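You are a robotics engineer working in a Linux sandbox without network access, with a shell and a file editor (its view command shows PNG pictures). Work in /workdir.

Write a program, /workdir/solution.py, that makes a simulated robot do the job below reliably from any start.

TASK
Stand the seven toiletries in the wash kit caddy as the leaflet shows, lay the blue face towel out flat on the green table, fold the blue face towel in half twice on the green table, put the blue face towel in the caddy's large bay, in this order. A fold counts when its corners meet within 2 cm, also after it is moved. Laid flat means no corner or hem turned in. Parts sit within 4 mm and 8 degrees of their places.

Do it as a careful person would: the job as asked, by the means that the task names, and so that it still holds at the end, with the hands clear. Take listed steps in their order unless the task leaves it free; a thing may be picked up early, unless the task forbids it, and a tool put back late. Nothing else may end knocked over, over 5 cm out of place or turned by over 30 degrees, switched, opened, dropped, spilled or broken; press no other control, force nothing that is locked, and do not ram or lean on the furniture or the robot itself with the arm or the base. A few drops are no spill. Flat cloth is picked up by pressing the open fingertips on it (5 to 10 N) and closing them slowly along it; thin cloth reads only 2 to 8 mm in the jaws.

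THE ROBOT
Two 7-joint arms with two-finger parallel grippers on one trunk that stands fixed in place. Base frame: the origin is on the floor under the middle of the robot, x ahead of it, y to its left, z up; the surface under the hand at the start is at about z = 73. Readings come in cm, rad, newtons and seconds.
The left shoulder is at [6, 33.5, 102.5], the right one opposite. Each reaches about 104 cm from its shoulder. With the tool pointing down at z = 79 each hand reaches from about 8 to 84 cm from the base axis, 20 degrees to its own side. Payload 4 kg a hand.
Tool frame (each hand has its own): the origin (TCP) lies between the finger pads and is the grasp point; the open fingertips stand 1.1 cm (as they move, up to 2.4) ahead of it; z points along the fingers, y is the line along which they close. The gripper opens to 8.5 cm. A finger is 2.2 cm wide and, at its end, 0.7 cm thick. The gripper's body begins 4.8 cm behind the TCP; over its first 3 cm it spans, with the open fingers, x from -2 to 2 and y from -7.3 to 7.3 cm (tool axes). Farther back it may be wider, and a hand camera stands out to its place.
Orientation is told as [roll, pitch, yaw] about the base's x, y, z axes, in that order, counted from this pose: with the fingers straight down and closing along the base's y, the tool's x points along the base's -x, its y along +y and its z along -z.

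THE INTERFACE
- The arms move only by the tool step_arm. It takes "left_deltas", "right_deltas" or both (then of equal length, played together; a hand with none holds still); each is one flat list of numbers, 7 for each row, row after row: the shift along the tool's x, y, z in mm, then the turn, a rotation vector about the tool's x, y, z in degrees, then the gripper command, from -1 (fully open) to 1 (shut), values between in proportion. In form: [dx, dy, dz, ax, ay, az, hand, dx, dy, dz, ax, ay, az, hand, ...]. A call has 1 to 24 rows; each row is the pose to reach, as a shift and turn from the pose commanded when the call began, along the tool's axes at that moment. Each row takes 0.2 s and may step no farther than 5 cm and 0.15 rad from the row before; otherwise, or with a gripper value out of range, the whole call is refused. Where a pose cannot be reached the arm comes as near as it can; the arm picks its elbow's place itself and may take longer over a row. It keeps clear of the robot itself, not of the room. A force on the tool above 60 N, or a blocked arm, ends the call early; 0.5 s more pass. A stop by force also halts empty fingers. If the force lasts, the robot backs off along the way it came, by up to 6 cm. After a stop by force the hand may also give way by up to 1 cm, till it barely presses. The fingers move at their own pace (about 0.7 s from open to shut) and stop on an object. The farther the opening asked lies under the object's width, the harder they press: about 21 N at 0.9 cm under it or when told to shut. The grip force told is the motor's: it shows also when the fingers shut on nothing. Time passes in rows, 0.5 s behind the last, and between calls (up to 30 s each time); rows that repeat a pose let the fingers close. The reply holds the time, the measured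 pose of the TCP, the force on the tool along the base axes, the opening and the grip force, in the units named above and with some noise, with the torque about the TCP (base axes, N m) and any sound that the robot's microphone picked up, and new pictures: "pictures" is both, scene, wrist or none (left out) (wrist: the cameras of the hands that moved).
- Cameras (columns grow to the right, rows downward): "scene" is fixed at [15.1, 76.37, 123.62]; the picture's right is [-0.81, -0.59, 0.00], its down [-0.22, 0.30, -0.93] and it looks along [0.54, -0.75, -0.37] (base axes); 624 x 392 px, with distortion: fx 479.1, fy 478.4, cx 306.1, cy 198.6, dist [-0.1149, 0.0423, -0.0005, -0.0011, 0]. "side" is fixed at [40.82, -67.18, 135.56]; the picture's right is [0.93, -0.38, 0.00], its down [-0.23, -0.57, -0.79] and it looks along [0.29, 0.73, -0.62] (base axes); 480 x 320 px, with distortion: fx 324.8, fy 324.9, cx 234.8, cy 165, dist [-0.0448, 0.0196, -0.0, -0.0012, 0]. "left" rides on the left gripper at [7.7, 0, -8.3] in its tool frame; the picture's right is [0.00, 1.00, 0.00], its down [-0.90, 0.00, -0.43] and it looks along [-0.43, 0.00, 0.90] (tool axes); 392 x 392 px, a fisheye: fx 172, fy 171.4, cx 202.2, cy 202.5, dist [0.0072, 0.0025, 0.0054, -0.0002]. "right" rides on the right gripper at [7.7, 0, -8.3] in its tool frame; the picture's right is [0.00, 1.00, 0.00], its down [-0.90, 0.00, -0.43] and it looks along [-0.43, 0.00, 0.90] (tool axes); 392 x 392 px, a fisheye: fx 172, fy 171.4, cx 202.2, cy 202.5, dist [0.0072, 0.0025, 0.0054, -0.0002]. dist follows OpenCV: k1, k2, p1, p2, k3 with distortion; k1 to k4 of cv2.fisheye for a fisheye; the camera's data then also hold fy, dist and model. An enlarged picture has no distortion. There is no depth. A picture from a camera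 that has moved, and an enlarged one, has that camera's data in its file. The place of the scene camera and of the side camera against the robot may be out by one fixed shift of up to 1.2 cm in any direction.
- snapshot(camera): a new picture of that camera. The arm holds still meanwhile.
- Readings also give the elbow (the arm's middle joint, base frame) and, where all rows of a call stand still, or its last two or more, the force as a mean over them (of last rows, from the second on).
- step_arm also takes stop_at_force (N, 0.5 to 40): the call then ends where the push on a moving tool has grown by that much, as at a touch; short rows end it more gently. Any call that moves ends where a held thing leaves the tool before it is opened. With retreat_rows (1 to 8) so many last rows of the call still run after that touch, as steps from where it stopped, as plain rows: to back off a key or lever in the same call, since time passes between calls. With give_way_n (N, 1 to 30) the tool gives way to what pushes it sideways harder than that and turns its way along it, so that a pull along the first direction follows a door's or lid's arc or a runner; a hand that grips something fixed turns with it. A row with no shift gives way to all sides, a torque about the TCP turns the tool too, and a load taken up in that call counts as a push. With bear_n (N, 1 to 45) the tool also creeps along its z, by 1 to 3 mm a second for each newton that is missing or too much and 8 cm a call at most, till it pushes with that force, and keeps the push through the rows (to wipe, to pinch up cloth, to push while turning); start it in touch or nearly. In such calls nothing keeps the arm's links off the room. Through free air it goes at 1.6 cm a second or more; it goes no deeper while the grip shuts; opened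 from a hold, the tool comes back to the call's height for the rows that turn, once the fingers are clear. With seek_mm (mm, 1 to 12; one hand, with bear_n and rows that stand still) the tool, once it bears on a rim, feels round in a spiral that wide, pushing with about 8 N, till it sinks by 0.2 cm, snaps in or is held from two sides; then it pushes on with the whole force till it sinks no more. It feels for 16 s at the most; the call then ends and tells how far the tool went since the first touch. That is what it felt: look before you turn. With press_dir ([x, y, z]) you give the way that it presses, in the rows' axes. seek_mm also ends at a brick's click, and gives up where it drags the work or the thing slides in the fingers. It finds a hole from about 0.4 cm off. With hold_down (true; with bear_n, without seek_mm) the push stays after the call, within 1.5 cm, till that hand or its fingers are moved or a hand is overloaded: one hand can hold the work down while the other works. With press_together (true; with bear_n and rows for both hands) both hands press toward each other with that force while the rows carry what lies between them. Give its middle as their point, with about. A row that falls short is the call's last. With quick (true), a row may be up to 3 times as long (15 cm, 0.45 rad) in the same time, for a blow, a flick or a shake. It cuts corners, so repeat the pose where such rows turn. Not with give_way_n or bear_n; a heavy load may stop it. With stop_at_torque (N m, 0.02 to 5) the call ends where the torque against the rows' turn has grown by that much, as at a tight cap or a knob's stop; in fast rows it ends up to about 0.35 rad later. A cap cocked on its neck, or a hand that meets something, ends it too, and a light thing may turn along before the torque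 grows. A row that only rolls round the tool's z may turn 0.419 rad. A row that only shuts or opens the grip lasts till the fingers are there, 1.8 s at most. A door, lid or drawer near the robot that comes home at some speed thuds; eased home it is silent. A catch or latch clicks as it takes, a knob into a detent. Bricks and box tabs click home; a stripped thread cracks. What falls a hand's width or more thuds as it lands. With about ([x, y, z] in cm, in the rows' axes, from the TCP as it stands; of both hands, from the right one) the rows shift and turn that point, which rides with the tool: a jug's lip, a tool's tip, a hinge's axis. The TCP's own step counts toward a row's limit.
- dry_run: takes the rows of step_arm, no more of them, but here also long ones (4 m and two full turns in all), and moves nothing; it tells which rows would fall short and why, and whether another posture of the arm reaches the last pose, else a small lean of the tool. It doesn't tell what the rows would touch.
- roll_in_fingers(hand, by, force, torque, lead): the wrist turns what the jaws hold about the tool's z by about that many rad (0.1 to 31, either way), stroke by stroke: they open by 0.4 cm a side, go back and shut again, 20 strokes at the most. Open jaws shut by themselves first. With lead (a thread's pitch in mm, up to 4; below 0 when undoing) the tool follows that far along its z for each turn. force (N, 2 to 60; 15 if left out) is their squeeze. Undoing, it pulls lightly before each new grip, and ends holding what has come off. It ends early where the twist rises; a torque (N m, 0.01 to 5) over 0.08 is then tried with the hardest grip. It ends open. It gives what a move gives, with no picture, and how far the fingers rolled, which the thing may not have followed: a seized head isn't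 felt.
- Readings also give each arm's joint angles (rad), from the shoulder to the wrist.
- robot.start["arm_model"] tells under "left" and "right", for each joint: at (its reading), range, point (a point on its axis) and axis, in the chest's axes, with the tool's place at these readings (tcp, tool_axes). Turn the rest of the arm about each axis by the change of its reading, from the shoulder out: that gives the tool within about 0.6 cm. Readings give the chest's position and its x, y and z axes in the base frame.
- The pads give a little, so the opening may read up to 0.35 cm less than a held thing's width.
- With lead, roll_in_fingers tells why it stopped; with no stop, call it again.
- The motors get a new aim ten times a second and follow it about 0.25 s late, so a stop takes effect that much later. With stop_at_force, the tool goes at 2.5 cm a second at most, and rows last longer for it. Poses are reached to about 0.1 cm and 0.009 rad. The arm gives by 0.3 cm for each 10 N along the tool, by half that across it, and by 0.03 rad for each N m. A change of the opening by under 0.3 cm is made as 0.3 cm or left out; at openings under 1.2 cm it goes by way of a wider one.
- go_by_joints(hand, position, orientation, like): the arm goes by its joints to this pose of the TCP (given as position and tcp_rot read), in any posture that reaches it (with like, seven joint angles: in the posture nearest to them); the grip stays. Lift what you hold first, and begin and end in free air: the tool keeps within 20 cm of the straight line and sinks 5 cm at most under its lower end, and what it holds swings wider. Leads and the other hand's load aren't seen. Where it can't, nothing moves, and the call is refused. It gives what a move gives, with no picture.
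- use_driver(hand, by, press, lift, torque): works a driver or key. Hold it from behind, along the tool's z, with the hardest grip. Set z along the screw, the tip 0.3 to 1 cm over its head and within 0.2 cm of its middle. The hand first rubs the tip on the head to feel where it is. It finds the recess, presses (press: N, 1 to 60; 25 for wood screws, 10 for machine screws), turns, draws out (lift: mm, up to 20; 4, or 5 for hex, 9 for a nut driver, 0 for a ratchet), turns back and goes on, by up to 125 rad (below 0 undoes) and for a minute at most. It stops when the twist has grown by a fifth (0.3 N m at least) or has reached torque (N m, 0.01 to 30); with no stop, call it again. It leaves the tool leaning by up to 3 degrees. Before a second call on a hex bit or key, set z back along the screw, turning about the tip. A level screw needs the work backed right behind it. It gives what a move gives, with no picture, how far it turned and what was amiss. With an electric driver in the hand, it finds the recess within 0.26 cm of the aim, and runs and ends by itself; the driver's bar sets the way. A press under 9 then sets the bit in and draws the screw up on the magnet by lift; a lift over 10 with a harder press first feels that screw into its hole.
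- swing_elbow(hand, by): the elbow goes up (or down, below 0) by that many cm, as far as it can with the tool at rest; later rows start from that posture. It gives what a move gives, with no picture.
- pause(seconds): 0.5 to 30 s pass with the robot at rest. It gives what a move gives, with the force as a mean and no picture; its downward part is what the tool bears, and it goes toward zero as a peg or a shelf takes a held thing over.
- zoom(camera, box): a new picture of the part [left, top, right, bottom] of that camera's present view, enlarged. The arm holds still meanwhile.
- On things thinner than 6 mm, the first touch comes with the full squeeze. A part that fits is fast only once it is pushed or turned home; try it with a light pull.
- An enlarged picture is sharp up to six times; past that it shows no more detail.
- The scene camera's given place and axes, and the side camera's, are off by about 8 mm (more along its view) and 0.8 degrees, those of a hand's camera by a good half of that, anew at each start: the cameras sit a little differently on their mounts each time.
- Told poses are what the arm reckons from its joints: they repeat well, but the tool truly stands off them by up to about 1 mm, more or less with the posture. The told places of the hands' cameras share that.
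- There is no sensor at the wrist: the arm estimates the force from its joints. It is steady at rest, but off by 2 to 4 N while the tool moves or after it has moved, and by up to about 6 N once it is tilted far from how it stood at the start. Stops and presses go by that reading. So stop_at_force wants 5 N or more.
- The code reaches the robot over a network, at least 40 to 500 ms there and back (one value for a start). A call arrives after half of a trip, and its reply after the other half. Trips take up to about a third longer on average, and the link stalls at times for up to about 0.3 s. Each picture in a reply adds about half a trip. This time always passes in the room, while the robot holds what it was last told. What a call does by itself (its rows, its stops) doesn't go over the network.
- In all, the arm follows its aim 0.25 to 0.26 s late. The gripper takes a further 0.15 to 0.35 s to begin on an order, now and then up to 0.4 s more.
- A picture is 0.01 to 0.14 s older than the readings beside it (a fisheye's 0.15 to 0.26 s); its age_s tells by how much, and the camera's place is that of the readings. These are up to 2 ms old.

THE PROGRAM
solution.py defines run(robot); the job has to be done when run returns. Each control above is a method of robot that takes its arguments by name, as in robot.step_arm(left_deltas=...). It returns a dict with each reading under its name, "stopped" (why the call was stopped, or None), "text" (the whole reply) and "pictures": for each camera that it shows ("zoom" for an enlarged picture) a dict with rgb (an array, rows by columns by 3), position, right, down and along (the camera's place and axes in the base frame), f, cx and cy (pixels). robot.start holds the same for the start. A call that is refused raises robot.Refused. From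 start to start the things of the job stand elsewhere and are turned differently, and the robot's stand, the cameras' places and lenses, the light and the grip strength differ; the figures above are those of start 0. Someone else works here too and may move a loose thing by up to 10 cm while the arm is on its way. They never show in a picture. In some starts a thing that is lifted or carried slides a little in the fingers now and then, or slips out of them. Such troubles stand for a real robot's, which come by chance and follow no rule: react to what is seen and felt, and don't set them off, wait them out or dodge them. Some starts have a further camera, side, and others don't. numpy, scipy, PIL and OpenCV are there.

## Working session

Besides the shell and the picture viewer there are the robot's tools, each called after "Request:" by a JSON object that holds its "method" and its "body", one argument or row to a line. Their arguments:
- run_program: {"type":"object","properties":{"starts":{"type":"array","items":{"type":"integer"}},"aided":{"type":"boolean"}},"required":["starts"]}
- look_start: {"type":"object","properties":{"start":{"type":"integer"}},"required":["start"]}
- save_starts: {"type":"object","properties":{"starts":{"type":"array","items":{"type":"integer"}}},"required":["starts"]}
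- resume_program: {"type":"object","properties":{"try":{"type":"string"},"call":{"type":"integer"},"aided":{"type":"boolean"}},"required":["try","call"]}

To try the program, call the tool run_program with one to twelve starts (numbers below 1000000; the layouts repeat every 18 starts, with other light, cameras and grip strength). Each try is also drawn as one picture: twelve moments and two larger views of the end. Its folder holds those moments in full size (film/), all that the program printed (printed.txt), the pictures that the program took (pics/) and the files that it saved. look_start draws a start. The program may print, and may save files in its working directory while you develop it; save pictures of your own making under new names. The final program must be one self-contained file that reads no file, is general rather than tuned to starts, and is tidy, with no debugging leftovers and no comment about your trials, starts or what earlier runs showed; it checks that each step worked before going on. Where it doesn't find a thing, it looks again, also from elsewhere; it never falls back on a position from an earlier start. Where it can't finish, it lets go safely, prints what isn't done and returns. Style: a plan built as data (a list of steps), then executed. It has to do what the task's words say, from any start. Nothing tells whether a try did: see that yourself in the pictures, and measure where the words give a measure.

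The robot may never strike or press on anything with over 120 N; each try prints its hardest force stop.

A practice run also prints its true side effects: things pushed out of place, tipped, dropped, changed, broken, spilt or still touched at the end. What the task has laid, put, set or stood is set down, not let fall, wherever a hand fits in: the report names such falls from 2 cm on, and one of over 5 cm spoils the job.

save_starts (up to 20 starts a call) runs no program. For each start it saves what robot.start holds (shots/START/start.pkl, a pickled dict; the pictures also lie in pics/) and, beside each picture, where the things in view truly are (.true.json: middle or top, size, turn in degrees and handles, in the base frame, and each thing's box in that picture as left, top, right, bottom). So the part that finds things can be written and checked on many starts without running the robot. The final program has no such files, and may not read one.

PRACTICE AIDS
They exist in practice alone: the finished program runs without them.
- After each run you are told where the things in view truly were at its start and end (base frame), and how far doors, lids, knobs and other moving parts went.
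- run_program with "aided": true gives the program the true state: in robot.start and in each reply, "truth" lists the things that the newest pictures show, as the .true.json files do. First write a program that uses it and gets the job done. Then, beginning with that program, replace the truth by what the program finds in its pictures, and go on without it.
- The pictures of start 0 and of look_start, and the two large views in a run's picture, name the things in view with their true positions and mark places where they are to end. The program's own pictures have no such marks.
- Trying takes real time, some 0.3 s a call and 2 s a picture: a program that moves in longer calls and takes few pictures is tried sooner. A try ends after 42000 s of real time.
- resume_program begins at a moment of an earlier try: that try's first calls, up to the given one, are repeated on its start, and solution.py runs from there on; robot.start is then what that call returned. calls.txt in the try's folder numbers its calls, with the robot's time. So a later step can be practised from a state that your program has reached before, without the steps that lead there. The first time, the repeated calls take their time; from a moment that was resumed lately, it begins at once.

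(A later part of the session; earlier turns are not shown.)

```bash
cd /workdir && cat dev/p4_*.py
```

```text
# ---------------------------------------------------------------- looking round

PARKED = make_pose((35.0, 52.0), 103.0, 0.9)


class Job:
    """The robot and what it knows of the things."""

    def __init__(self, robot):
        self.body = Body(robot)
        self.left, self.right = (self.body.arms[hand] for hand in HANDS)
        self.toiletries = leaflet()
        self.caddy = Caddy(self.toiletries)
        self.palettes = {hand: Palette() for hand in HANDS}
        self.hold = self.towel = self.work_place = None
        self.tries, self.last_way = Counter(), 1.0

    def rise(self, hand, z):
        arm = self.body.arms[hand]
        if arm.pose[2] < z - 0.5:
            self.body.move({hand: arm.in_reach(make_pose(arm.pose, z, arm.pose[5]))}, within=2.0)

    def go(self, hand, pose, near=None, opening=None):
        """Takes an empty hand to a pose high over the table."""
        arm = self.body.arms[hand]
        pose = arm.in_reach(arm.unwound(pose, near))
        self.rise(hand, min(pose[2], TABLE + 20))
        if abs(pose[5] - arm.pose[5]) > 1.7 or arm.is_twisted():
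            self.rise(hand, TABLE + 22)
            self.body.swing(hand, arm.in_reach(make_pose(pose, max(pose[2], TABLE + 22), pose[5])))
        self.body.move({hand: pose}, opening)

    def park(self, hand):
        arm = self.body.arms[hand]
        self.rise(hand, PARKED[2] - 6)
        self.body.swing(hand, arm.unwound(PARKED * [1, arm.side, 1, 1, 1, arm.side], near=0.0))

    def others(self, thing=None):
        return [other.hull() for other in self.toiletries if other is not thing and other.foot is not None]

    def view_from(self, place, yaw, points, hand="right"):
        self.go(hand, self.body.camera_over(hand, place, yaw))
        return self.body.look(hand, points)


def fit_mount(caddy, views):
    """Fits the caddy's place and the camera's true mount together: those nine numbers, and how well they fit."""
    def scene(numbers):
        return [(View(view.picture, numbers[3:]), caddy.laid(caddy.edges(), numbers[:3])) for view in views]

    guess, spread = np.r_[caddy.place, np.zeros(6)], np.array([9, 9, 1, 0.5, 0.5, 0.5, 0.01, 0.01, 0.01])
    shifts, rough = lattice((0.12, 0.12, 0.0), (24, 24, 0)), []
    for view, edges in scene(guess):
        placings = edges[:, 0] + shifts[:, None]
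        rough.append(view.project(placings[sharpness(view, edges, placings).argmax()]))

    def misses(numbers):
        pixels = np.array([view.project(edges[:, 0]) for view, edges in scene(numbers)])
        return np.r_[(pixels - rough).mean(1).ravel(), (numbers - guess) / spread * [1, 1, 50, *np.ones(6)]]

    start = least_squares(misses, guess, loss="soft_l1", f_scale=3.0).x
    return fit_outlines(scene, start, (0.8, 0.6, 0.4, 0.25, 0.15), spread)


def calibrate(job, hand, eyes):
    """Measures a hand's camera, its mount and its colours, on the caddy; tells whether that worked."""
    caddy = job.caddy
    deck = caddy.laid(caddy.edges())[:, 0]
    views = [job.view_from(deck.mean(0) + offset, yaw, np.vstack([deck + 2 * UP, deck - 2 * UP]), hand)
             for offset, yaw in eyes]
    numbers, share = fit_mount(caddy, views)
    log('calib',hand,numbers[:6],np.degrees(numbers[6:]),share)  #DBG
    if share < 0.75:
        return False
    if hand == "right":
        caddy.set_at(numbers[:3])
    job.body.camera_error[hand] = numbers[3:]
    chart = Chart(caddy.place[:2] - 25, caddy.place[:2] + 25, 0.5)
    colours, seen = chart.paint(views[0], TABLE)
    beside = seen & caddy.covers(chart.xy, 6.0) & ~caddy.covers(chart.xy, 2.5)
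    greenish = beside & (colours[..., 1] > 1.1 * colours[..., 0]) & (colours[..., 1] > 0.95 * colours[..., 2])
    job.palettes[hand] = Palette(np.median(colours[greenish], 0))
    return True


def caddy_sightings(job):
    """Looks for the caddy from one place after another, and notes its rough place each time it shows."""
    for place in ((50, -22, 116), (44, -42, 114), (48, 4, 114), (36, -16, 118)):
        view = job.view_from(place, -1.0, block([place[0] + 8, place[1], TABLE], [28, 28, 0]))
        found, score = spot_caddy(job.caddy, view)
        log('spot',found,score)  #DBG
        if score > 0.25:
            job.caddy.set_at(found)
            job.caddy.known = False
            yield found


def find_caddy(job):
    """Finds the caddy with the right hand's camera."""
    job.park("left")
    eyes = [((-7, 16, 40), -1.2), ((-7, -14, 40), -1.2), ((0, 0, 21), -1.2), ((0, 0, 30), -2.8), ((0, 0, 21), -4.4)]
    if not any(calibrate(job, "right", eyes) for _ in caddy_sightings(job)):
        raise Trouble("the caddy was not found")


def match_cameras(job):
    """Brings the left hand's camera into line with the right one."""
    job.park("right")
    matched = calibrate(job, "left", [((0, 20, 36), 3.1), ((0, 8, 32), 4.2), ((0, 12, 22), 3.1), ((0, 6, 28), 1.9)])
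    job.park("left")
    if not matched:
        refind_caddy(job)
        raise Trouble("the left hand's camera did not see the caddy in its place")


def follow_caddy(job, view, reaches=(0.3, 0.15)):
    """Refits the caddy in a view of the right hand; tells whether nothing speaks against its place."""
    caddy, arm = job.caddy, job.right
    gripper = [block([0, 0, -low - 2], [front, half, 2]) @ arm.axes.T + arm.pose[:3]
               for _, front, half, low in gripper_parts(arm.opening)[:3]]
    edges = caddy.edges()
    points = caddy.laid(edges)[:, 0]
    edges = edges[view.shows(view.project(points), 8) & ~view.hides(job.others() + gripper, points)]
    if len(edges) < 6:
        return True
    spread = reaches[0] * np.array([0.33, 0.33, 0.007]) * (1.0 if len(edges) >= 30 else 0.2)
    place, share = fit_outlines(lambda p: [(view, caddy.laid(edges, p))], caddy.place, reaches, spread)
    log('caddy',place-caddy.place,round(share,2),len(edges))  #DBG
    if share > 0.45:
        caddy.set_at(place)
    return share > 0.35 or len(edges) < 30


def refind_caddy(job):
    """Measures the caddy anew, and searches for it if it has been moved."""
    def lies_there():
        deck = job.caddy.laid(job.caddy.edges())[:, 0]
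        view = job.view_from(deck.mean(0) + 30 * UP, -1.57, block(deck.mean(0), [9, 13, 0]))
        return follow_caddy(job, view, (1.2, 0.8, 0.5, 0.25, 0.15))

    job.caddy.known = lies_there() or any(lies_there() for _ in caddy_sightings(job))
    if not job.caddy.known:
        raise Trouble("the caddy was not found")


def survey(job, shift):
    """Views of the table round the caddy from three places."""
    views = []
    for offset in ((-14, -14), (-19, 4), (-17, 24)):
        place = job.caddy.place[:2] + offset + shift
        place[0] = np.clip(place[0], 36, 54)
        views.append(job.view_from([*place, TABLE + 41], -1.57, block([place[0] + 4, place[1], RIM], [27, 23, 0])))
    return views


def find_toiletries(job, shift):
    """Notes for each toiletry that is not stowed where it is likely to stand, and where its colour shows."""
    views, caddy, palette = survey(job, shift), job.caddy, job.palettes["right"]
    chart = Chart(caddy.place[:2] - [46, 34], caddy.place[:2] + [15, 54], 0.25)
    beside_caddy = ~caddy.covers(chart.xy, 0.5)
    free = beside_caddy.copy()
    for thing in sorted(job.toiletries, key=lambda thing: thing.colour == "white"):
        if thing.stowed:
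            continue
        peaks = list(chart.peaks(standing_scores(thing, views, chart, palette) * free, 3, 4.5))
        log('peaks',thing.name,np.array([[*p,s] for p,s in peaks]).ravel())  #DBG
        thing.likely = [xy for xy, score in peaks if score > max(0.05, 0.3 * peaks[0][1])]
        if thing.foot is not None:
            near = np.linalg.norm(chart.xy - thing.foot[:2], axis=2) < 25
            scores = colour_scores(thing, views, chart, palette) * near * (beside_caddy | (thing.colour != "white"))
            thing.patches = [xy for xy, score in chart.peaks(scores, 2, 7.0) if score > 0.2]
        if thing.likely:
            thing.stand(thing.likely[0])
            free &= np.linalg.norm(chart.xy - thing.likely[0], axis=2) > 2.4


def look_down_on(job, thing, xy, z):
    """Measures a standing thing from straight above; tells whether it is there."""
    eye = [*xy, max(z + thing.height + 17, TABLE + 26)]
    view = job.view_from(eye, job.right.pose[5], block([*xy, z + thing.height], [4.5, 4.5, 0.5]))
    found = fit_standing(thing, view, job.palettes["right"], xy, z)
    if found is not None:
        thing.stand(found[:2], found[2], z)
    return found is not None


def view_round(job, xy, half, eye=(0, 0, 30)):
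    return job.view_from(np.append(xy, TABLE) + eye, -np.pi / 2, block([*xy, RIM + 1], [half, half, 2]))


def stands_near(job, thing, xy):
    return any(look_down_on(job, thing, xy, level) for level in job.caddy.levels(xy))


def turn_right_way(thing, views):
    """Turns the noted pose of a fallen box end for end if the views speak for that."""
    merits = {}
    for _ in range(2):
        thing.set_middle(thing.middle(), thing.axes * [1, -1, -1])
        merits[sum(band_at_foot(thing, view) for view in views)] = thing.axes
    log('way round',np.array(list(merits)))  #DBG
    thing.set_middle(thing.middle(), merits[max(merits)])


def look_for_coloured(job, thing, xy):
    """Searches round a place for a coloured thing in any pose; tells whether it is there."""
    palette = job.palettes["right"]
    for _ in range(2):
        views = [view_round(job, xy, 9.5, eye) for eye in ((0, 0, 30), (0, -14, 26), (-14, 0, 26), (0, 9, 28))]
        chart, before = Chart(xy - 13, xy + 13, 0.25), xy
        xy, score = next(chart.peaks(colour_scores(thing, views, chart, palette), 1, 1.0))
        log('colour peak',xy,score)  #DBG
        if score < 0.15 or np.linalg.norm(xy - before) < 4.5:
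            break
    found = fit_fallen(thing, views, palette, xy) if score > 0.15 else None
    if found is None:
        return False
    middle, axes = found
    if abs(axes[2, 2]) > 0.95 and stands_near(job, thing, middle[:2]):
        return True
    thing.set_middle(middle, axes)
    side, level = thing.level_side(), job.caddy.levels(middle[:2])[0]
    if abs(axes[2, 2]) < 0.15 and thing.hull()[:, 2].min() < level + 0.6:
        thing.set_middle(np.append(middle[:2], level + thing.size[1 - side] / 2), lying_axes(angle_of(axes[:, 2]), side))
    if not thing.round:
        turn_right_way(thing, views)
    lying_log(thing)  #DBG
    return thing.has_fallen()


def look_for_white(job, thing, xy):
    """Searches round a place for a white box that stands or lies; tells whether it is there."""
    caddy, palette, view = job.caddy, job.palettes["right"], view_round(job, xy, 14)
    for z in (FLOOR, RIM) if caddy.covers(xy, 5.0) else (TABLE,):
        found = fit_standing(thing, view, palette, xy, z, search=5.0)
        if found is not None and stands_near(job, thing, found[:2]):
            return True
    for search in (7.0, 2.0):
        found = fit_lying(thing, view, palette, xy, caddy.levels(xy)[0], search)
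        if found is None:
            return False
        thing.set_middle(*found)
        xy, sideways = thing.middle()[:2], left_of(thing.axes[:, 2])
        view = view_round(job, xy, 8.5, (*(9.0 * sideways * -np.sign(sideways[0]) * (search < 7.0)), 30))
    turn_right_way(thing, [view])
    lying_log(thing)  #DBG
    return True


def locate(job, thing):
    """Measures where the thing stands or lies, first where it is thought to be."""
    look_round = look_for_white if thing.colour == "white" else look_for_coloured
    for shift in (None, (0, 0), (7, 9), (-6, -9)):
        if shift is not None:
            find_toiletries(job, shift)
        if (any(look_down_on(job, thing, xy, TABLE) for xy in thing.likely)
                or any(look_round(job, thing, xy) for xy in thing.patches)):
            thing.likely, thing.patches = [], [thing.middle()[:2]]
            return
    raise Trouble(f"the {thing.name} was not found")


# ---------------------------------------------------------------- holding a toiletry

def gripper_parts(opening):
    """Fingers, knuckles, body, camera and wrist: from and to along the tool's x, half width, lowest point."""
    return [(-1.1, 1.1, opening / 2 + 1.3, -2.4), (-1.7, 1.7, opening / 2 + 3.3, 1.7),
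            (-2.0, 2.0, max(7.0, opening / 2 + 4.0), 3.5), (2.0, 10.5, 3.0, 6.5), (-4.5, 4.5, 4.5, 10.0)]


def room_for(poses, parts, bodies):
    """The least gap between the parts, at any of the poses or above them, and the bodies."""
    points, gap = np.vstack([np.zeros((1, 3)), *bodies]), 9.0
    for pose in poses:
        x, y, z = ((points - pose[:3]) @ axes_of(pose)).T
        for back, front, half, low in parts:
            beyond = np.maximum([np.maximum(back - x, x - front), np.abs(y) - half, low + z], 0)
            gap = min(gap, np.sqrt((beyond ** 2).sum(0).min()))
    return gap


def settle(job, pose, within):
    """Nudges the right hand till a point 5 cm beyond its fingers is at its place."""
    arm = job.right
    for _ in range(4):
        miss = arm.pose[:3] + 5 * arm.axes[:, 2] - pose[:3] - 5 * axes_of(pose)[:, 2]
        if np.linalg.norm(miss[:2]) < within and job.body.miss("right", pose) < 0.25:
            break
        job.body.follow({"right": pose}, rows=2)


def take(job, thing, pose, width):
    """Lowers the open fingers round a thing and shuts them just enough to hold it."""
    body, arm = job.body, job.right
    body.follow({"right": pose}, step=0.5, stop_at_force=10)
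    if body.miss("right", pose) > 0.6:
        raise Trouble(f"the fingers did not get round the {thing.name}")
    settle(job, pose, 0.06)
    body.grip(["right"], width - 0.6, rows=3)
    if thing.has_fallen() and arm.opening < width - 0.4 and width > thing.size[1]:
        width = thing.size[1]
        body.grip(["right"], width - 0.6, rows=3)
    job.hold = Hold(job, thing, max(width, arm.opening))
    if not width - 0.4 < arm.opening < thing.size[0 if thing.has_fallen() or width > thing.size[1] else 1] + 0.3:
        job.hold.release()
        raise Trouble(f"the {thing.name} is not in the fingers")
    return job.hold


def slid(points, slides):
    """Points in the tool's axes after slides along the pads: each a shift in x and z and a turn about y."""
    turns = turned(np.multiply.outer(slides[..., 2], [0.0, 1.0, 0.0]))
    return points @ np.swapaxes(turns, -1, -2) + (slides[..., :2] @ np.eye(3)[[0, 2]])[..., None, :]


class Hold:
    """A toiletry in the right hand: its foot and axes in the tool's axes, and the print on its face."""

    def __init__(self, job, thing, width):
        self.job, self.arm, self.thing, self.width = job, job.right, thing, width
        self.taken_at, self.face, self.pattern = self.arm.pose, None, None
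        self.note()

    def note(self):
        self.foot = (self.thing.foot - self.arm.pose[:3]) @ self.arm.axes
        self.axes = self.arm.axes.T @ self.thing.axes

    def study(self):
        """Measures how a standing thing sits in the fingers."""
< truncated lines 332-396 >
...> max(0.5, seen(self.face[::skip]) @ pattern + 0.2))

    def pose_to(self, foot, axes, near_yaw):
        """The tool's pose that gives the thing this foot and these axes."""
        tool = axes @ self.axes.T
        return pose_of(foot - tool @ self.foot, tool, near_yaw)

    def pose_for(self, foot, yaw):
        """The tool's pose that stands the thing upright at a place, with the fingers closing as at this yaw."""
        up = self.axes[:, 2]
        across = unit(np.array([0.0, 1.0, 0.0]) - up[1] * up)
        return self.pose_to(foot, turned([0.0, 0.0, yaw]) @ np.array([np.cross(across, up), across, up]) @ self.axes, yaw)

    def move(self, poses, step=2.0):
        stopped = self.job.body.follow({"right": poses}, step=step)
        drop_now(self)  #DBG
        self.carry_along()
        if stopped or self.job.body.miss("right", np.atleast_2d(poses)[-1]) > 1.0:
            raise Trouble(stopped or f"the {self.thing.name} could not be carried")

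    def lower(self, z, step, force):
        """Lowers the thing to a height, or till it bears on something; returns the height that it came to."""
        self.job.body.follow({"right": raised(self.arm.pose, z - self.carry_along())}, step=step, stop_at_force=force)
        return self.carry_along()

    def carry(self, goal, least=RIM + 3.0):
        """Carries the thing, no higher than is needed, to above a pose of the tool."""
        def at_height(pose, z):
            return raised(pose, z - pose[2] - (hull @ axes_of(pose)[2]).min())

        low, others = self.carry_along(), self.job.others(self.thing)
        here, hull = self.arm.pose[:2], (self.thing.hull() - self.arm.pose[:3]) @ self.arm.axes
        parts = gripper_parts(self.width) + [(hull[:, 0].min(), hull[:, 0].max(), self.width / 2, -hull[:, 2].max())]
        detours = sorted(((here + goal[:2]) / 2 + shift for shift in lattice((4.0, 4.0), (4, 4))),
                         key=lambda via: np.linalg.norm(via - here) + np.linalg.norm(via - goal[:2]))
        detours = [via for via in detours
                   if (via > np.minimum(here, goal[:2]) - 0.1).all() and via[0] < max(here[0], goal[0]) + 4]
        for z in np.maximum(least, TABLE + np.array([0.0, 8.6, 10.2, 12.0])):
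            start, end = at_height(self.arm.pose, max(z, low)), at_height(goal, z)
            need = 0.8 * min(1.2, room_for([start, end], parts, others))
            for via in detours[:25]:
                middle = np.append(via, (start + end)[2:] / 2)
                way = [*np.linspace(start, middle, 16), *np.linspace(middle, end, 16)]
                if all(room_for([pose], parts, others) > need for pose in way):
                    log('carry',z,via)  #DBG
                    return self.move([start, middle, end])
        raise Trouble(f"there is no way for the {self.thing.name}")

    def release(self):
        body, arm = self.job.body, self.arm
        body.grip(["right"], self.width + 0.7, rows=2)
        self.job.hold = None
        body.move({"right": arm.in_reach(raised(arm.pose, 6.5), level=True)}, step=1.5)

    def set_down(self):
        """Lowers the thing onto what is under it, and lets go."""
        self.lower(self.job.caddy.levels(self.thing.middle())[-1] - 0.1, 0.3, 9)
        self.release()

    def put_aside(self):
        """Sets the thing down in the large bay, or where it was taken, and lets go in any case."""
        caddy, pose = self.job.caddy, self.arm.pose
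        with suppress(Trouble):
            self.carry(np.r_[caddy.at(SPARE_SPOT)[:2], pose[2:]] if caddy.known else self.taken_at, RIM + 4.5)
        try:
            self.set_down()
        except Trouble:
            self.release()


# ---------------------------------------------------------------- setting a fallen toiletry upright

SPARE_SPOT = (2.5, 0.0)
LOW_LEAN = 0.96


def grip_across(job, thing, shift=np.zeros(3)):
    """The grip from above on a fallen thing that has the most room: that room, and its pose."""
    arm, width, heights = job.right, thing.lying_width(), thing.hull()[:, 2]
    yaw = angle_of(thing.axes[:, thing.level_side()]) - np.pi / 2
    bodies, grips = job.others(thing) + [job.caddy.hull()], []
    for offset, half_turns in itertools.product((0.0, -1.0, 1.0, -2.0, 2.0), (0, 1)):
        spot = thing.middle() + shift + offset * thing.axes[:, 2]
        tips = make_pose(spot, max(heights.min() + 0.3, spot[2] - 1.6, heights.max() - 5.5), yaw + np.pi * half_turns)
        tips[3:5] = arm.in_reach(raised(tips, 2.4), level=True)[3:5]
        pose = arm.unwound(tips_at(raised(tips, 1.1 * np.linalg.norm(tips[3:5])), width), -np.pi / 2, slack=0.0)
        room = room_for([pose], gripper_parts(width + 0.6), bodies) if tips[2] < spot[2] - 0.6 else 0.0
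        grips.append((min(room, 0.6) - 0.03 * abs(offset) - 0.01 * abs(arm.last_joint(pose)), room, pose))
    return max(grips, key=lambda grip: grip[0])[1:]


def draw_clear(job, thing):
    """Presses the fingertips on a lying thing and draws it a little way out to where there is more room."""
    body, arm, along = job.body, job.right, unit(thing.axes[:, 2] * [1, 1, 0])
    way = max((np.cross(UP, along), np.cross(along, UP), along, -along),
              key=lambda way: grip_across(job, thing, 1.6 * way)[0])
    tips = make_pose(thing.middle() - 0.8 * way, thing.hull()[:, 2].max(), angle_of(along) + np.pi / 2)
    poses = [arm.unwound(tips_at(shifted(tips, [0, 0, 0, 0, 0, turn]), 1.5), slack=0.0) for turn in (0, np.pi)]
    room, pose = max(((room_for([pose, shifted(pose, 3.2 * way)], gripper_parts(1.5), job.others(thing)), pose)
                      for pose in poses), key=lambda option: option[0])
    if room < 0.1:
        raise Trouble(f"there is no room to take the {thing.name}")
    job.go("right", raised(pose, 12.0), pose[5], 1.5)
    pose = arm.in_reach(pose)
    body.move({"right": raised(pose, 2.0)}, step=2.0)
    body.follow({"right": raised(pose, 0.1)}, step=0.4, stop_at_force=10)
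    body.follow({"right": arm.pose}, rows=2, bear_n=6)
    body.follow({"right": shifted(arm.pose, 3.2 * way)}, step=0.3, bear_n=6)
    body.move({"right": arm.in_reach(raised(arm.pose, 10.0))}, step=1.5, within=2.0)


def low_grips(job, thing, foot, axes):
    """A slanted grip near the top of a thing that lies in the bay, and the pose that then stands it there.

    Returns the room for both, and the two poses.
    """
    arm, along, width = job.right, axes[:, 2], thing.lying_width()
    grip = make_pose(foot + (thing.height - 2.0) * along, FLOOR + 2.7, angle_of(along), lean_toward(-along, LOW_LEAN))
    grip = arm.unwound(grip, -np.pi / 2, slack=0.0)
    stand = make_pose(grip[:3] - 2.0 * along, FLOOR + thing.height - 2.0,
                      grip[5] + np.pi * np.sign(arm.side * arm.last_joint(grip)), lean_toward(-along, np.pi / 2 - LOW_LEAN))
    room = room_for([grip, stand], gripper_parts(width + 1.2), job.others(thing) + [job.caddy.hull()])
    return room - abs(arm.stretch(grip)) - abs(arm.stretch(raised(stand, 4.0))), grip, stand


def lay_in_bay(job, hold):
    """Lays a held thing flat in the large bay, turned so that the slanted grip has room."""
    caddy, arm, thing, options = job.caddy, job.right, hold.thing, []
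    along, yaw_now = thing.axes[:, 2], arm.pose[5]
    flat = turned(unit(np.cross(UP, along)) * np.clip(np.arcsin(along[2]), -0.8, 0.8)) @ thing.axes
    for spot, yaw in itertools.product(lattice((2.0, 1.5), (2, 1)) + BAY_MIDDLE, (1.6, 1.85, 2.1, 2.35)):
        for turn in caddy.place[2] + np.array([yaw, -yaw]) - angle_of(along):
            axes = turned([0.0, 0.0, turn]) @ flat
            foot = caddy.at(spot, FLOOR + thing.size[1 - thing.level_side()] / 2) - axes[:, 2] * thing.height / 2
            goal = arm.unwound(hold.pose_to(foot, axes, yaw_now + turn), slack=0.0)
            room = min(low_grips(job, thing, foot, axes)[0],
                       room_for([goal], gripper_parts(hold.width + 1.0), job.others(thing) + [caddy.hull()]))
            stretch = abs(arm.stretch(raised(goal, 9.0))) + abs(arm.stretch(goal))
            options.append((min(room, 1.5) - stretch - 0.1 * abs(goal[5] - yaw_now), goal))
    log('lay',max(options, key=lambda option: option[0]))  #DBG
    hold.carry(max(options, key=lambda option: option[0])[1], RIM + 1.5)
    hold.set_down()


def stand_in_bay(job, hold):
    """Stands a held thing, which was only leaning, on its foot in the large bay."""
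    arm, spot = job.right, job.caddy.at(SPARE_SPOT, FLOOR)
    goals = [arm.unwound(hold.pose_for(spot, yaw), slack=0.0) for yaw in np.arange(0, 2 * np.pi, 0.4)]
    hold.carry(max(goals, key=lambda goal: min(room_for([goal], gripper_parts(hold.width + 1.0), job.others(hold.thing)), 1.5)
                   - abs(arm.stretch(raised(goal, 6.0))) - 0.1 * abs(goal[5] - arm.pose[5])), RIM + 1.5)
    hold.set_down()


def move_to_bay(job, thing):
    """Takes a fallen thing from above and sets it down in the large bay."""
    room, pose = grip_across(job, thing)
    log('across',room,pose)  #DBG
    if room < 0.1:
        return draw_clear(job, thing)
    width = thing.lying_width()
    job.go("right", raised(pose, 12.0), pose[5], width + min(0.6 + room, 2.0))
    job.body.move({"right": raised(pose, 6.0)}, step=2.0)
    hold = take(job, thing, pose, width)
    (stand_in_bay if thing.axes[2, 2] > 0.72 else lay_in_bay)(job, hold)


def set_upright(job, thing):
    """One step toward standing a fallen thing up: out of a tight spot, into the bay, or onto its foot."""
    room, grip, stand = low_grips(job, thing, thing.foot, thing.axes)
    log('low',room,grip,stand)  #DBG
    if room < 0.3 or abs(thing.axes[2, 2]) > 0.01 or not job.caddy.in_bay(thing.hull(), 0.3).all():
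        return move_to_bay(job, thing)
    width = thing.lying_width()
    job.go("right", make_pose(grip, TABLE + 22, grip[5]), grip[5], width + 1.4)
    job.body.move({"right": [raised(grip, 15.0), raised(grip, 4.0)]}, step=2.0)
    hold = take(job, thing, grip, width)
    stand = raised(hold.pose_for(np.append(stand[:2], FLOOR), stand[5]), 3.5)
    hold.move([raised(grip, stand[2] - grip[2]), stand])
    hold.set_down()


# ---------------------------------------------------------------- standing the toiletries in the caddy

def plan_grip(job, thing):
    """The grip with the most room at both ends: its pose, the width held, and the yaw at the socket."""
    arm, caddy, others = job.right, job.caddy, job.others(thing)
    own_yaw = angle_of(thing.axes[:, 0])
    if thing.round:
        ways = [(yaw, thing.size[0], -1.5 * np.pi, 0.0) for yaw in np.arange(-np.pi, np.pi, 0.13)]
    else:
        ways = [(own_yaw + np.pi * k + turn, thing.size[side], end, 0.35 * side)
                for k in (0, 1) for side, turn, end in ((0, np.pi / 2, 0.0), (1, 0.0, -1.5 * np.pi))]
    grips = []
    for yaw, width, end_yaw, cost in ways:
        end_yaw += caddy.place[2]
        for depth in (2.7, 2.0) if thing.round else (2.7, 1.7, 0.7, -0.2):
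            pose = arm.unwound(make_pose(thing.foot, thing.foot[2] + thing.height - depth, yaw), end_yaw, slack=0.0)
            pose = arm.in_reach(pose, level=True)
            lean = turned([0, 0, end_yaw - pose[5]])[:2, :2] @ pose[3:5]
            end = make_pose(caddy.at(thing.socket), FLOOR + thing.height - depth, end_yaw, lean)
            room = min(room_for([pose], gripper_parts(width + 1.0), others + [caddy.hull() - 0.15 * UP]),
                       1.5 * room_for([end], gripper_parts(width + 0.7), others))
            in_sight = room_for([pose], [(2.0, 6.0, 0.5, -1.0)], others) > 0.5
            merit = (min(room, 0.9) + 0.1 * min(room, 2) + 0.1 * depth + 0.15 * in_sight - cost
                     - 0.07 * abs(pose[5] - end_yaw) - 2 * np.linalg.norm(lean))
            if room > 0.1 and arm.stretch(pose) == 0:
                grips.append((merit, pose, width, end_yaw))
    if not grips:
        raise Trouble(f"there is no room to take the {thing.name}")
    log('grip',thing.name,max(grips, key=lambda grip: grip[0]))  #DBG
    return max(grips, key=lambda grip: grip[0])[1:]


def pick(job, thing):
    """Grips a standing toiletry; returns the hold and the yaw for its socket."""
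    body, arm = job.body, job.right
    pose, width, end_yaw = plan_grip(job, thing)
    if abs(pose[5] - arm.pose[5]) > 0.7:
        job.go("right", body.camera_over("right", [*thing.foot[:2], body.camera("right").place[2]], pose[5]), pose[5])
        if not look_down_on(job, thing, thing.foot[:2], thing.foot[2]):
            raise Trouble(f"the {thing.name} has moved")
        pose, width, end_yaw = plan_grip(job, thing)
    hover = raised(pose, thing.foot[2] + thing.height + 3.2 - pose[2])
    body.move({"right": [arm.in_reach(raised(hover, 4.0)), arm.in_reach(hover)]}, width + 1.0)
    view = body.look("right", block(thing.foot + UP * (thing.height - 1), [3.2, 3.2, 2.0]))
    if not still_stands(thing, view, job.palettes["right"]):
        raise Trouble(f"the {thing.name} has moved")
    hold = take(job, thing, pose, width)
    hold.study()
    return hold, end_yaw


def insert(job, hold, yaw):
    """Brings the held thing over its socket, with two looks at both, and slides it in."""
    thing, caddy = hold.thing, job.caddy

    def over_socket(gap):
        return hold.pose_for(caddy.at(thing.socket, RIM + gap), yaw)

    hold.carry(over_socket(0.0))
    for gap in (3.0, 0.7):
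        job.body.follow({"right": over_socket(gap)}, step=0.5, stop_at_force=12)
        if hold.carry_along() > RIM + gap + 0.6:
            raise Trouble(f"the {thing.name} met something above its socket")
        settle(job, over_socket(gap), 0.1)
        view = hold.picture(block(caddy.at(thing.socket), [5.5, 5.5, 0]))
        hold.carry_along()
        hold.check(view)
        if not follow_caddy(job, view):
            caddy.known = False
            raise Trouble("the caddy has moved")
    settle(job, over_socket(0.3), 0.03)
    if hold.lower(RIM - 0.7, 0.15, 7) > RIM - 0.4:
        log('SEEK',thing.foot-caddy.at(thing.socket),job.right.force)  #DBG
        job.body.follow({"right": job.right.pose}, rows=4, bear_n=10, seek_mm=4)
    log('entered',hold.carry_along()-RIM,job.right.force)  #DBG
    if hold.lower(FLOOR - 1.5, 0.2, 9) > FLOOR + 0.9:
        raise Trouble(f"the {thing.name} did not go into its socket")
    hold.release()


def in_socket(job, thing):
    return np.linalg.norm(thing.foot - job.caddy.at(thing.socket, FLOOR)) < 0.4 and not thing.has_fallen()


def stand_in_caddy(thing, job):
    if not job.caddy.known:
        refind_caddy(job)
    for _ in range(6):
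        locate(job, thing)
        if not thing.has_fallen():
            return None if in_socket(job, thing) else insert(job, *pick(job, thing))
        set_upright(job, thing)
    raise Trouble(f"the {thing.name} could not be set upright")


def is_stowed(thing, job):
    thing.stowed = look_down_on(job, thing, job.caddy.at(thing.socket)[:2], FLOOR) and in_socket(job, thing)
    log('stowed',thing.name,thing.stowed)  #DBG
    return thing.stowed
```

```bash
cd /workdir && sed -n 330,398p dev/p4_*.py
```

```text
    def study(self):
        """Measures how a standing thing sits in the fingers."""
        view = self.picture()
        if self.in_sight(view):
            self.thing.foot = fit_gripped(self.thing, view)
        self.note()
        self.face = (self.face_in(view) - self.arm.pose[:3]) @ self.arm.axes
        log('gripped',self.foot,self.in_sight(view))  #DBG
        self.check(view)

    def picture(self, also=()):
        hull = self.thing.hull()
        return self.job.body.look("right", [*(hull + (hull - hull.mean(0)) * 0.25), *also])

    def face_in(self, view):
        thing = self.thing
        return thing.face((view.place - thing.foot) @ thing.axes) @ thing.axes.T + thing.foot

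    def in_sight(self, view):
        nearer = [hull for hull in self.job.others(self.thing)
                  if (hull.mean(0) - self.thing.foot) @ self.arm.axes[:, 0] > 1]
        return view.hides(nearer, self.face_in(view)).mean() < 0.15

    def carry_along(self):
        """Brings the thing's noted place up to date with the hand's; returns the height of its lowest point."""
        thing = self.thing
        thing.foot, thing.axes = self.arm.pose[:3] + self.arm.axes @ self.foot, self.arm.axes @ self.axes
        thing.likely, thing.patches = [], [thing.middle()[:2]]
        if self.arm.opening < self.width - 0.4:
            raise Trouble(f"the {thing.name} slipped out of the fingers")
        return thing.hull()[:, 2].min()

    def check(self, view):
        """Notes how far the thing has slid along the pads: by its print, or on a box's plain side by its edges."""
        if not self.in_sight(view):
            return
        if self.width < self.thing.size[0] - 0.3:
            slide = self.slide_of_edges(view)
        elif self.pattern is None:
            self.pattern = print_of(view, self.face @ self.arm.axes.T + self.arm.pose[:3])
            return
        else:
            slide = self.slide_of_print(view)
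        self.foot, self.face = slid(self.foot[None], slide)[0], slid(self.face, slide)
        self.axes = turned([0.0, slide[2], 0.0]) @ self.axes
        self.carry_along()
        if slide.any(): log('SLID',self.foot)  #DBG

    def slide_of_edges(self, view):
        thing, drops = self.thing, np.arange(-0.3, 3.0, 0.03)
        outline = placed(thing.outline((view.place - thing.foot) @ thing.axes), thing.foot, thing.axes)
        scores = sharpness(view, outline, outline[:, 0] - drops[:, None, None] * UP)
        log('edges',drops[np.argmax(scores - 0.02 * drops)],round(scores.max(),2))  #DBG
        return np.append(-drops[np.argmax(scores - 0.02 * drops)] * self.arm.axes[2, [0, 2]], 0.0)

    def slide_of_print(self, view):
        def seen(points):
            return print_of(view, points @ self.arm.axes.T + self.arm.pose[:3])

        best = np.array([0.0, 1.3, 0.0])
        for steps, counts, skip in (((0.12, 0.1, 0.03), (9, 20, 5), 4), ((0.04, 0.04, 0.008), (4, 4, 4), 2),
                                    ((0.015, 0.015, 0.003), (3, 3, 3), 2)):
            slides, pattern = best + lattice(steps, counts), unit(self.pattern[::skip])
            scores = seen(slid(self.face[::skip], slides)) @ pattern
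            best = slides[np.argmax(scores - np.abs(slides) @ [0.08, 0.05, 0.8])]
        log('slide',best*[1,1,57.3],round(scores.max(),2),round(seen(self.face[::skip]) @ pattern,2))  #DBG
        return best * (scores.max() > max(0.5, seen(self.face[::skip]) @ pattern + 0.2))

    def pose_to(self, foot, axes, near_yaw):
```

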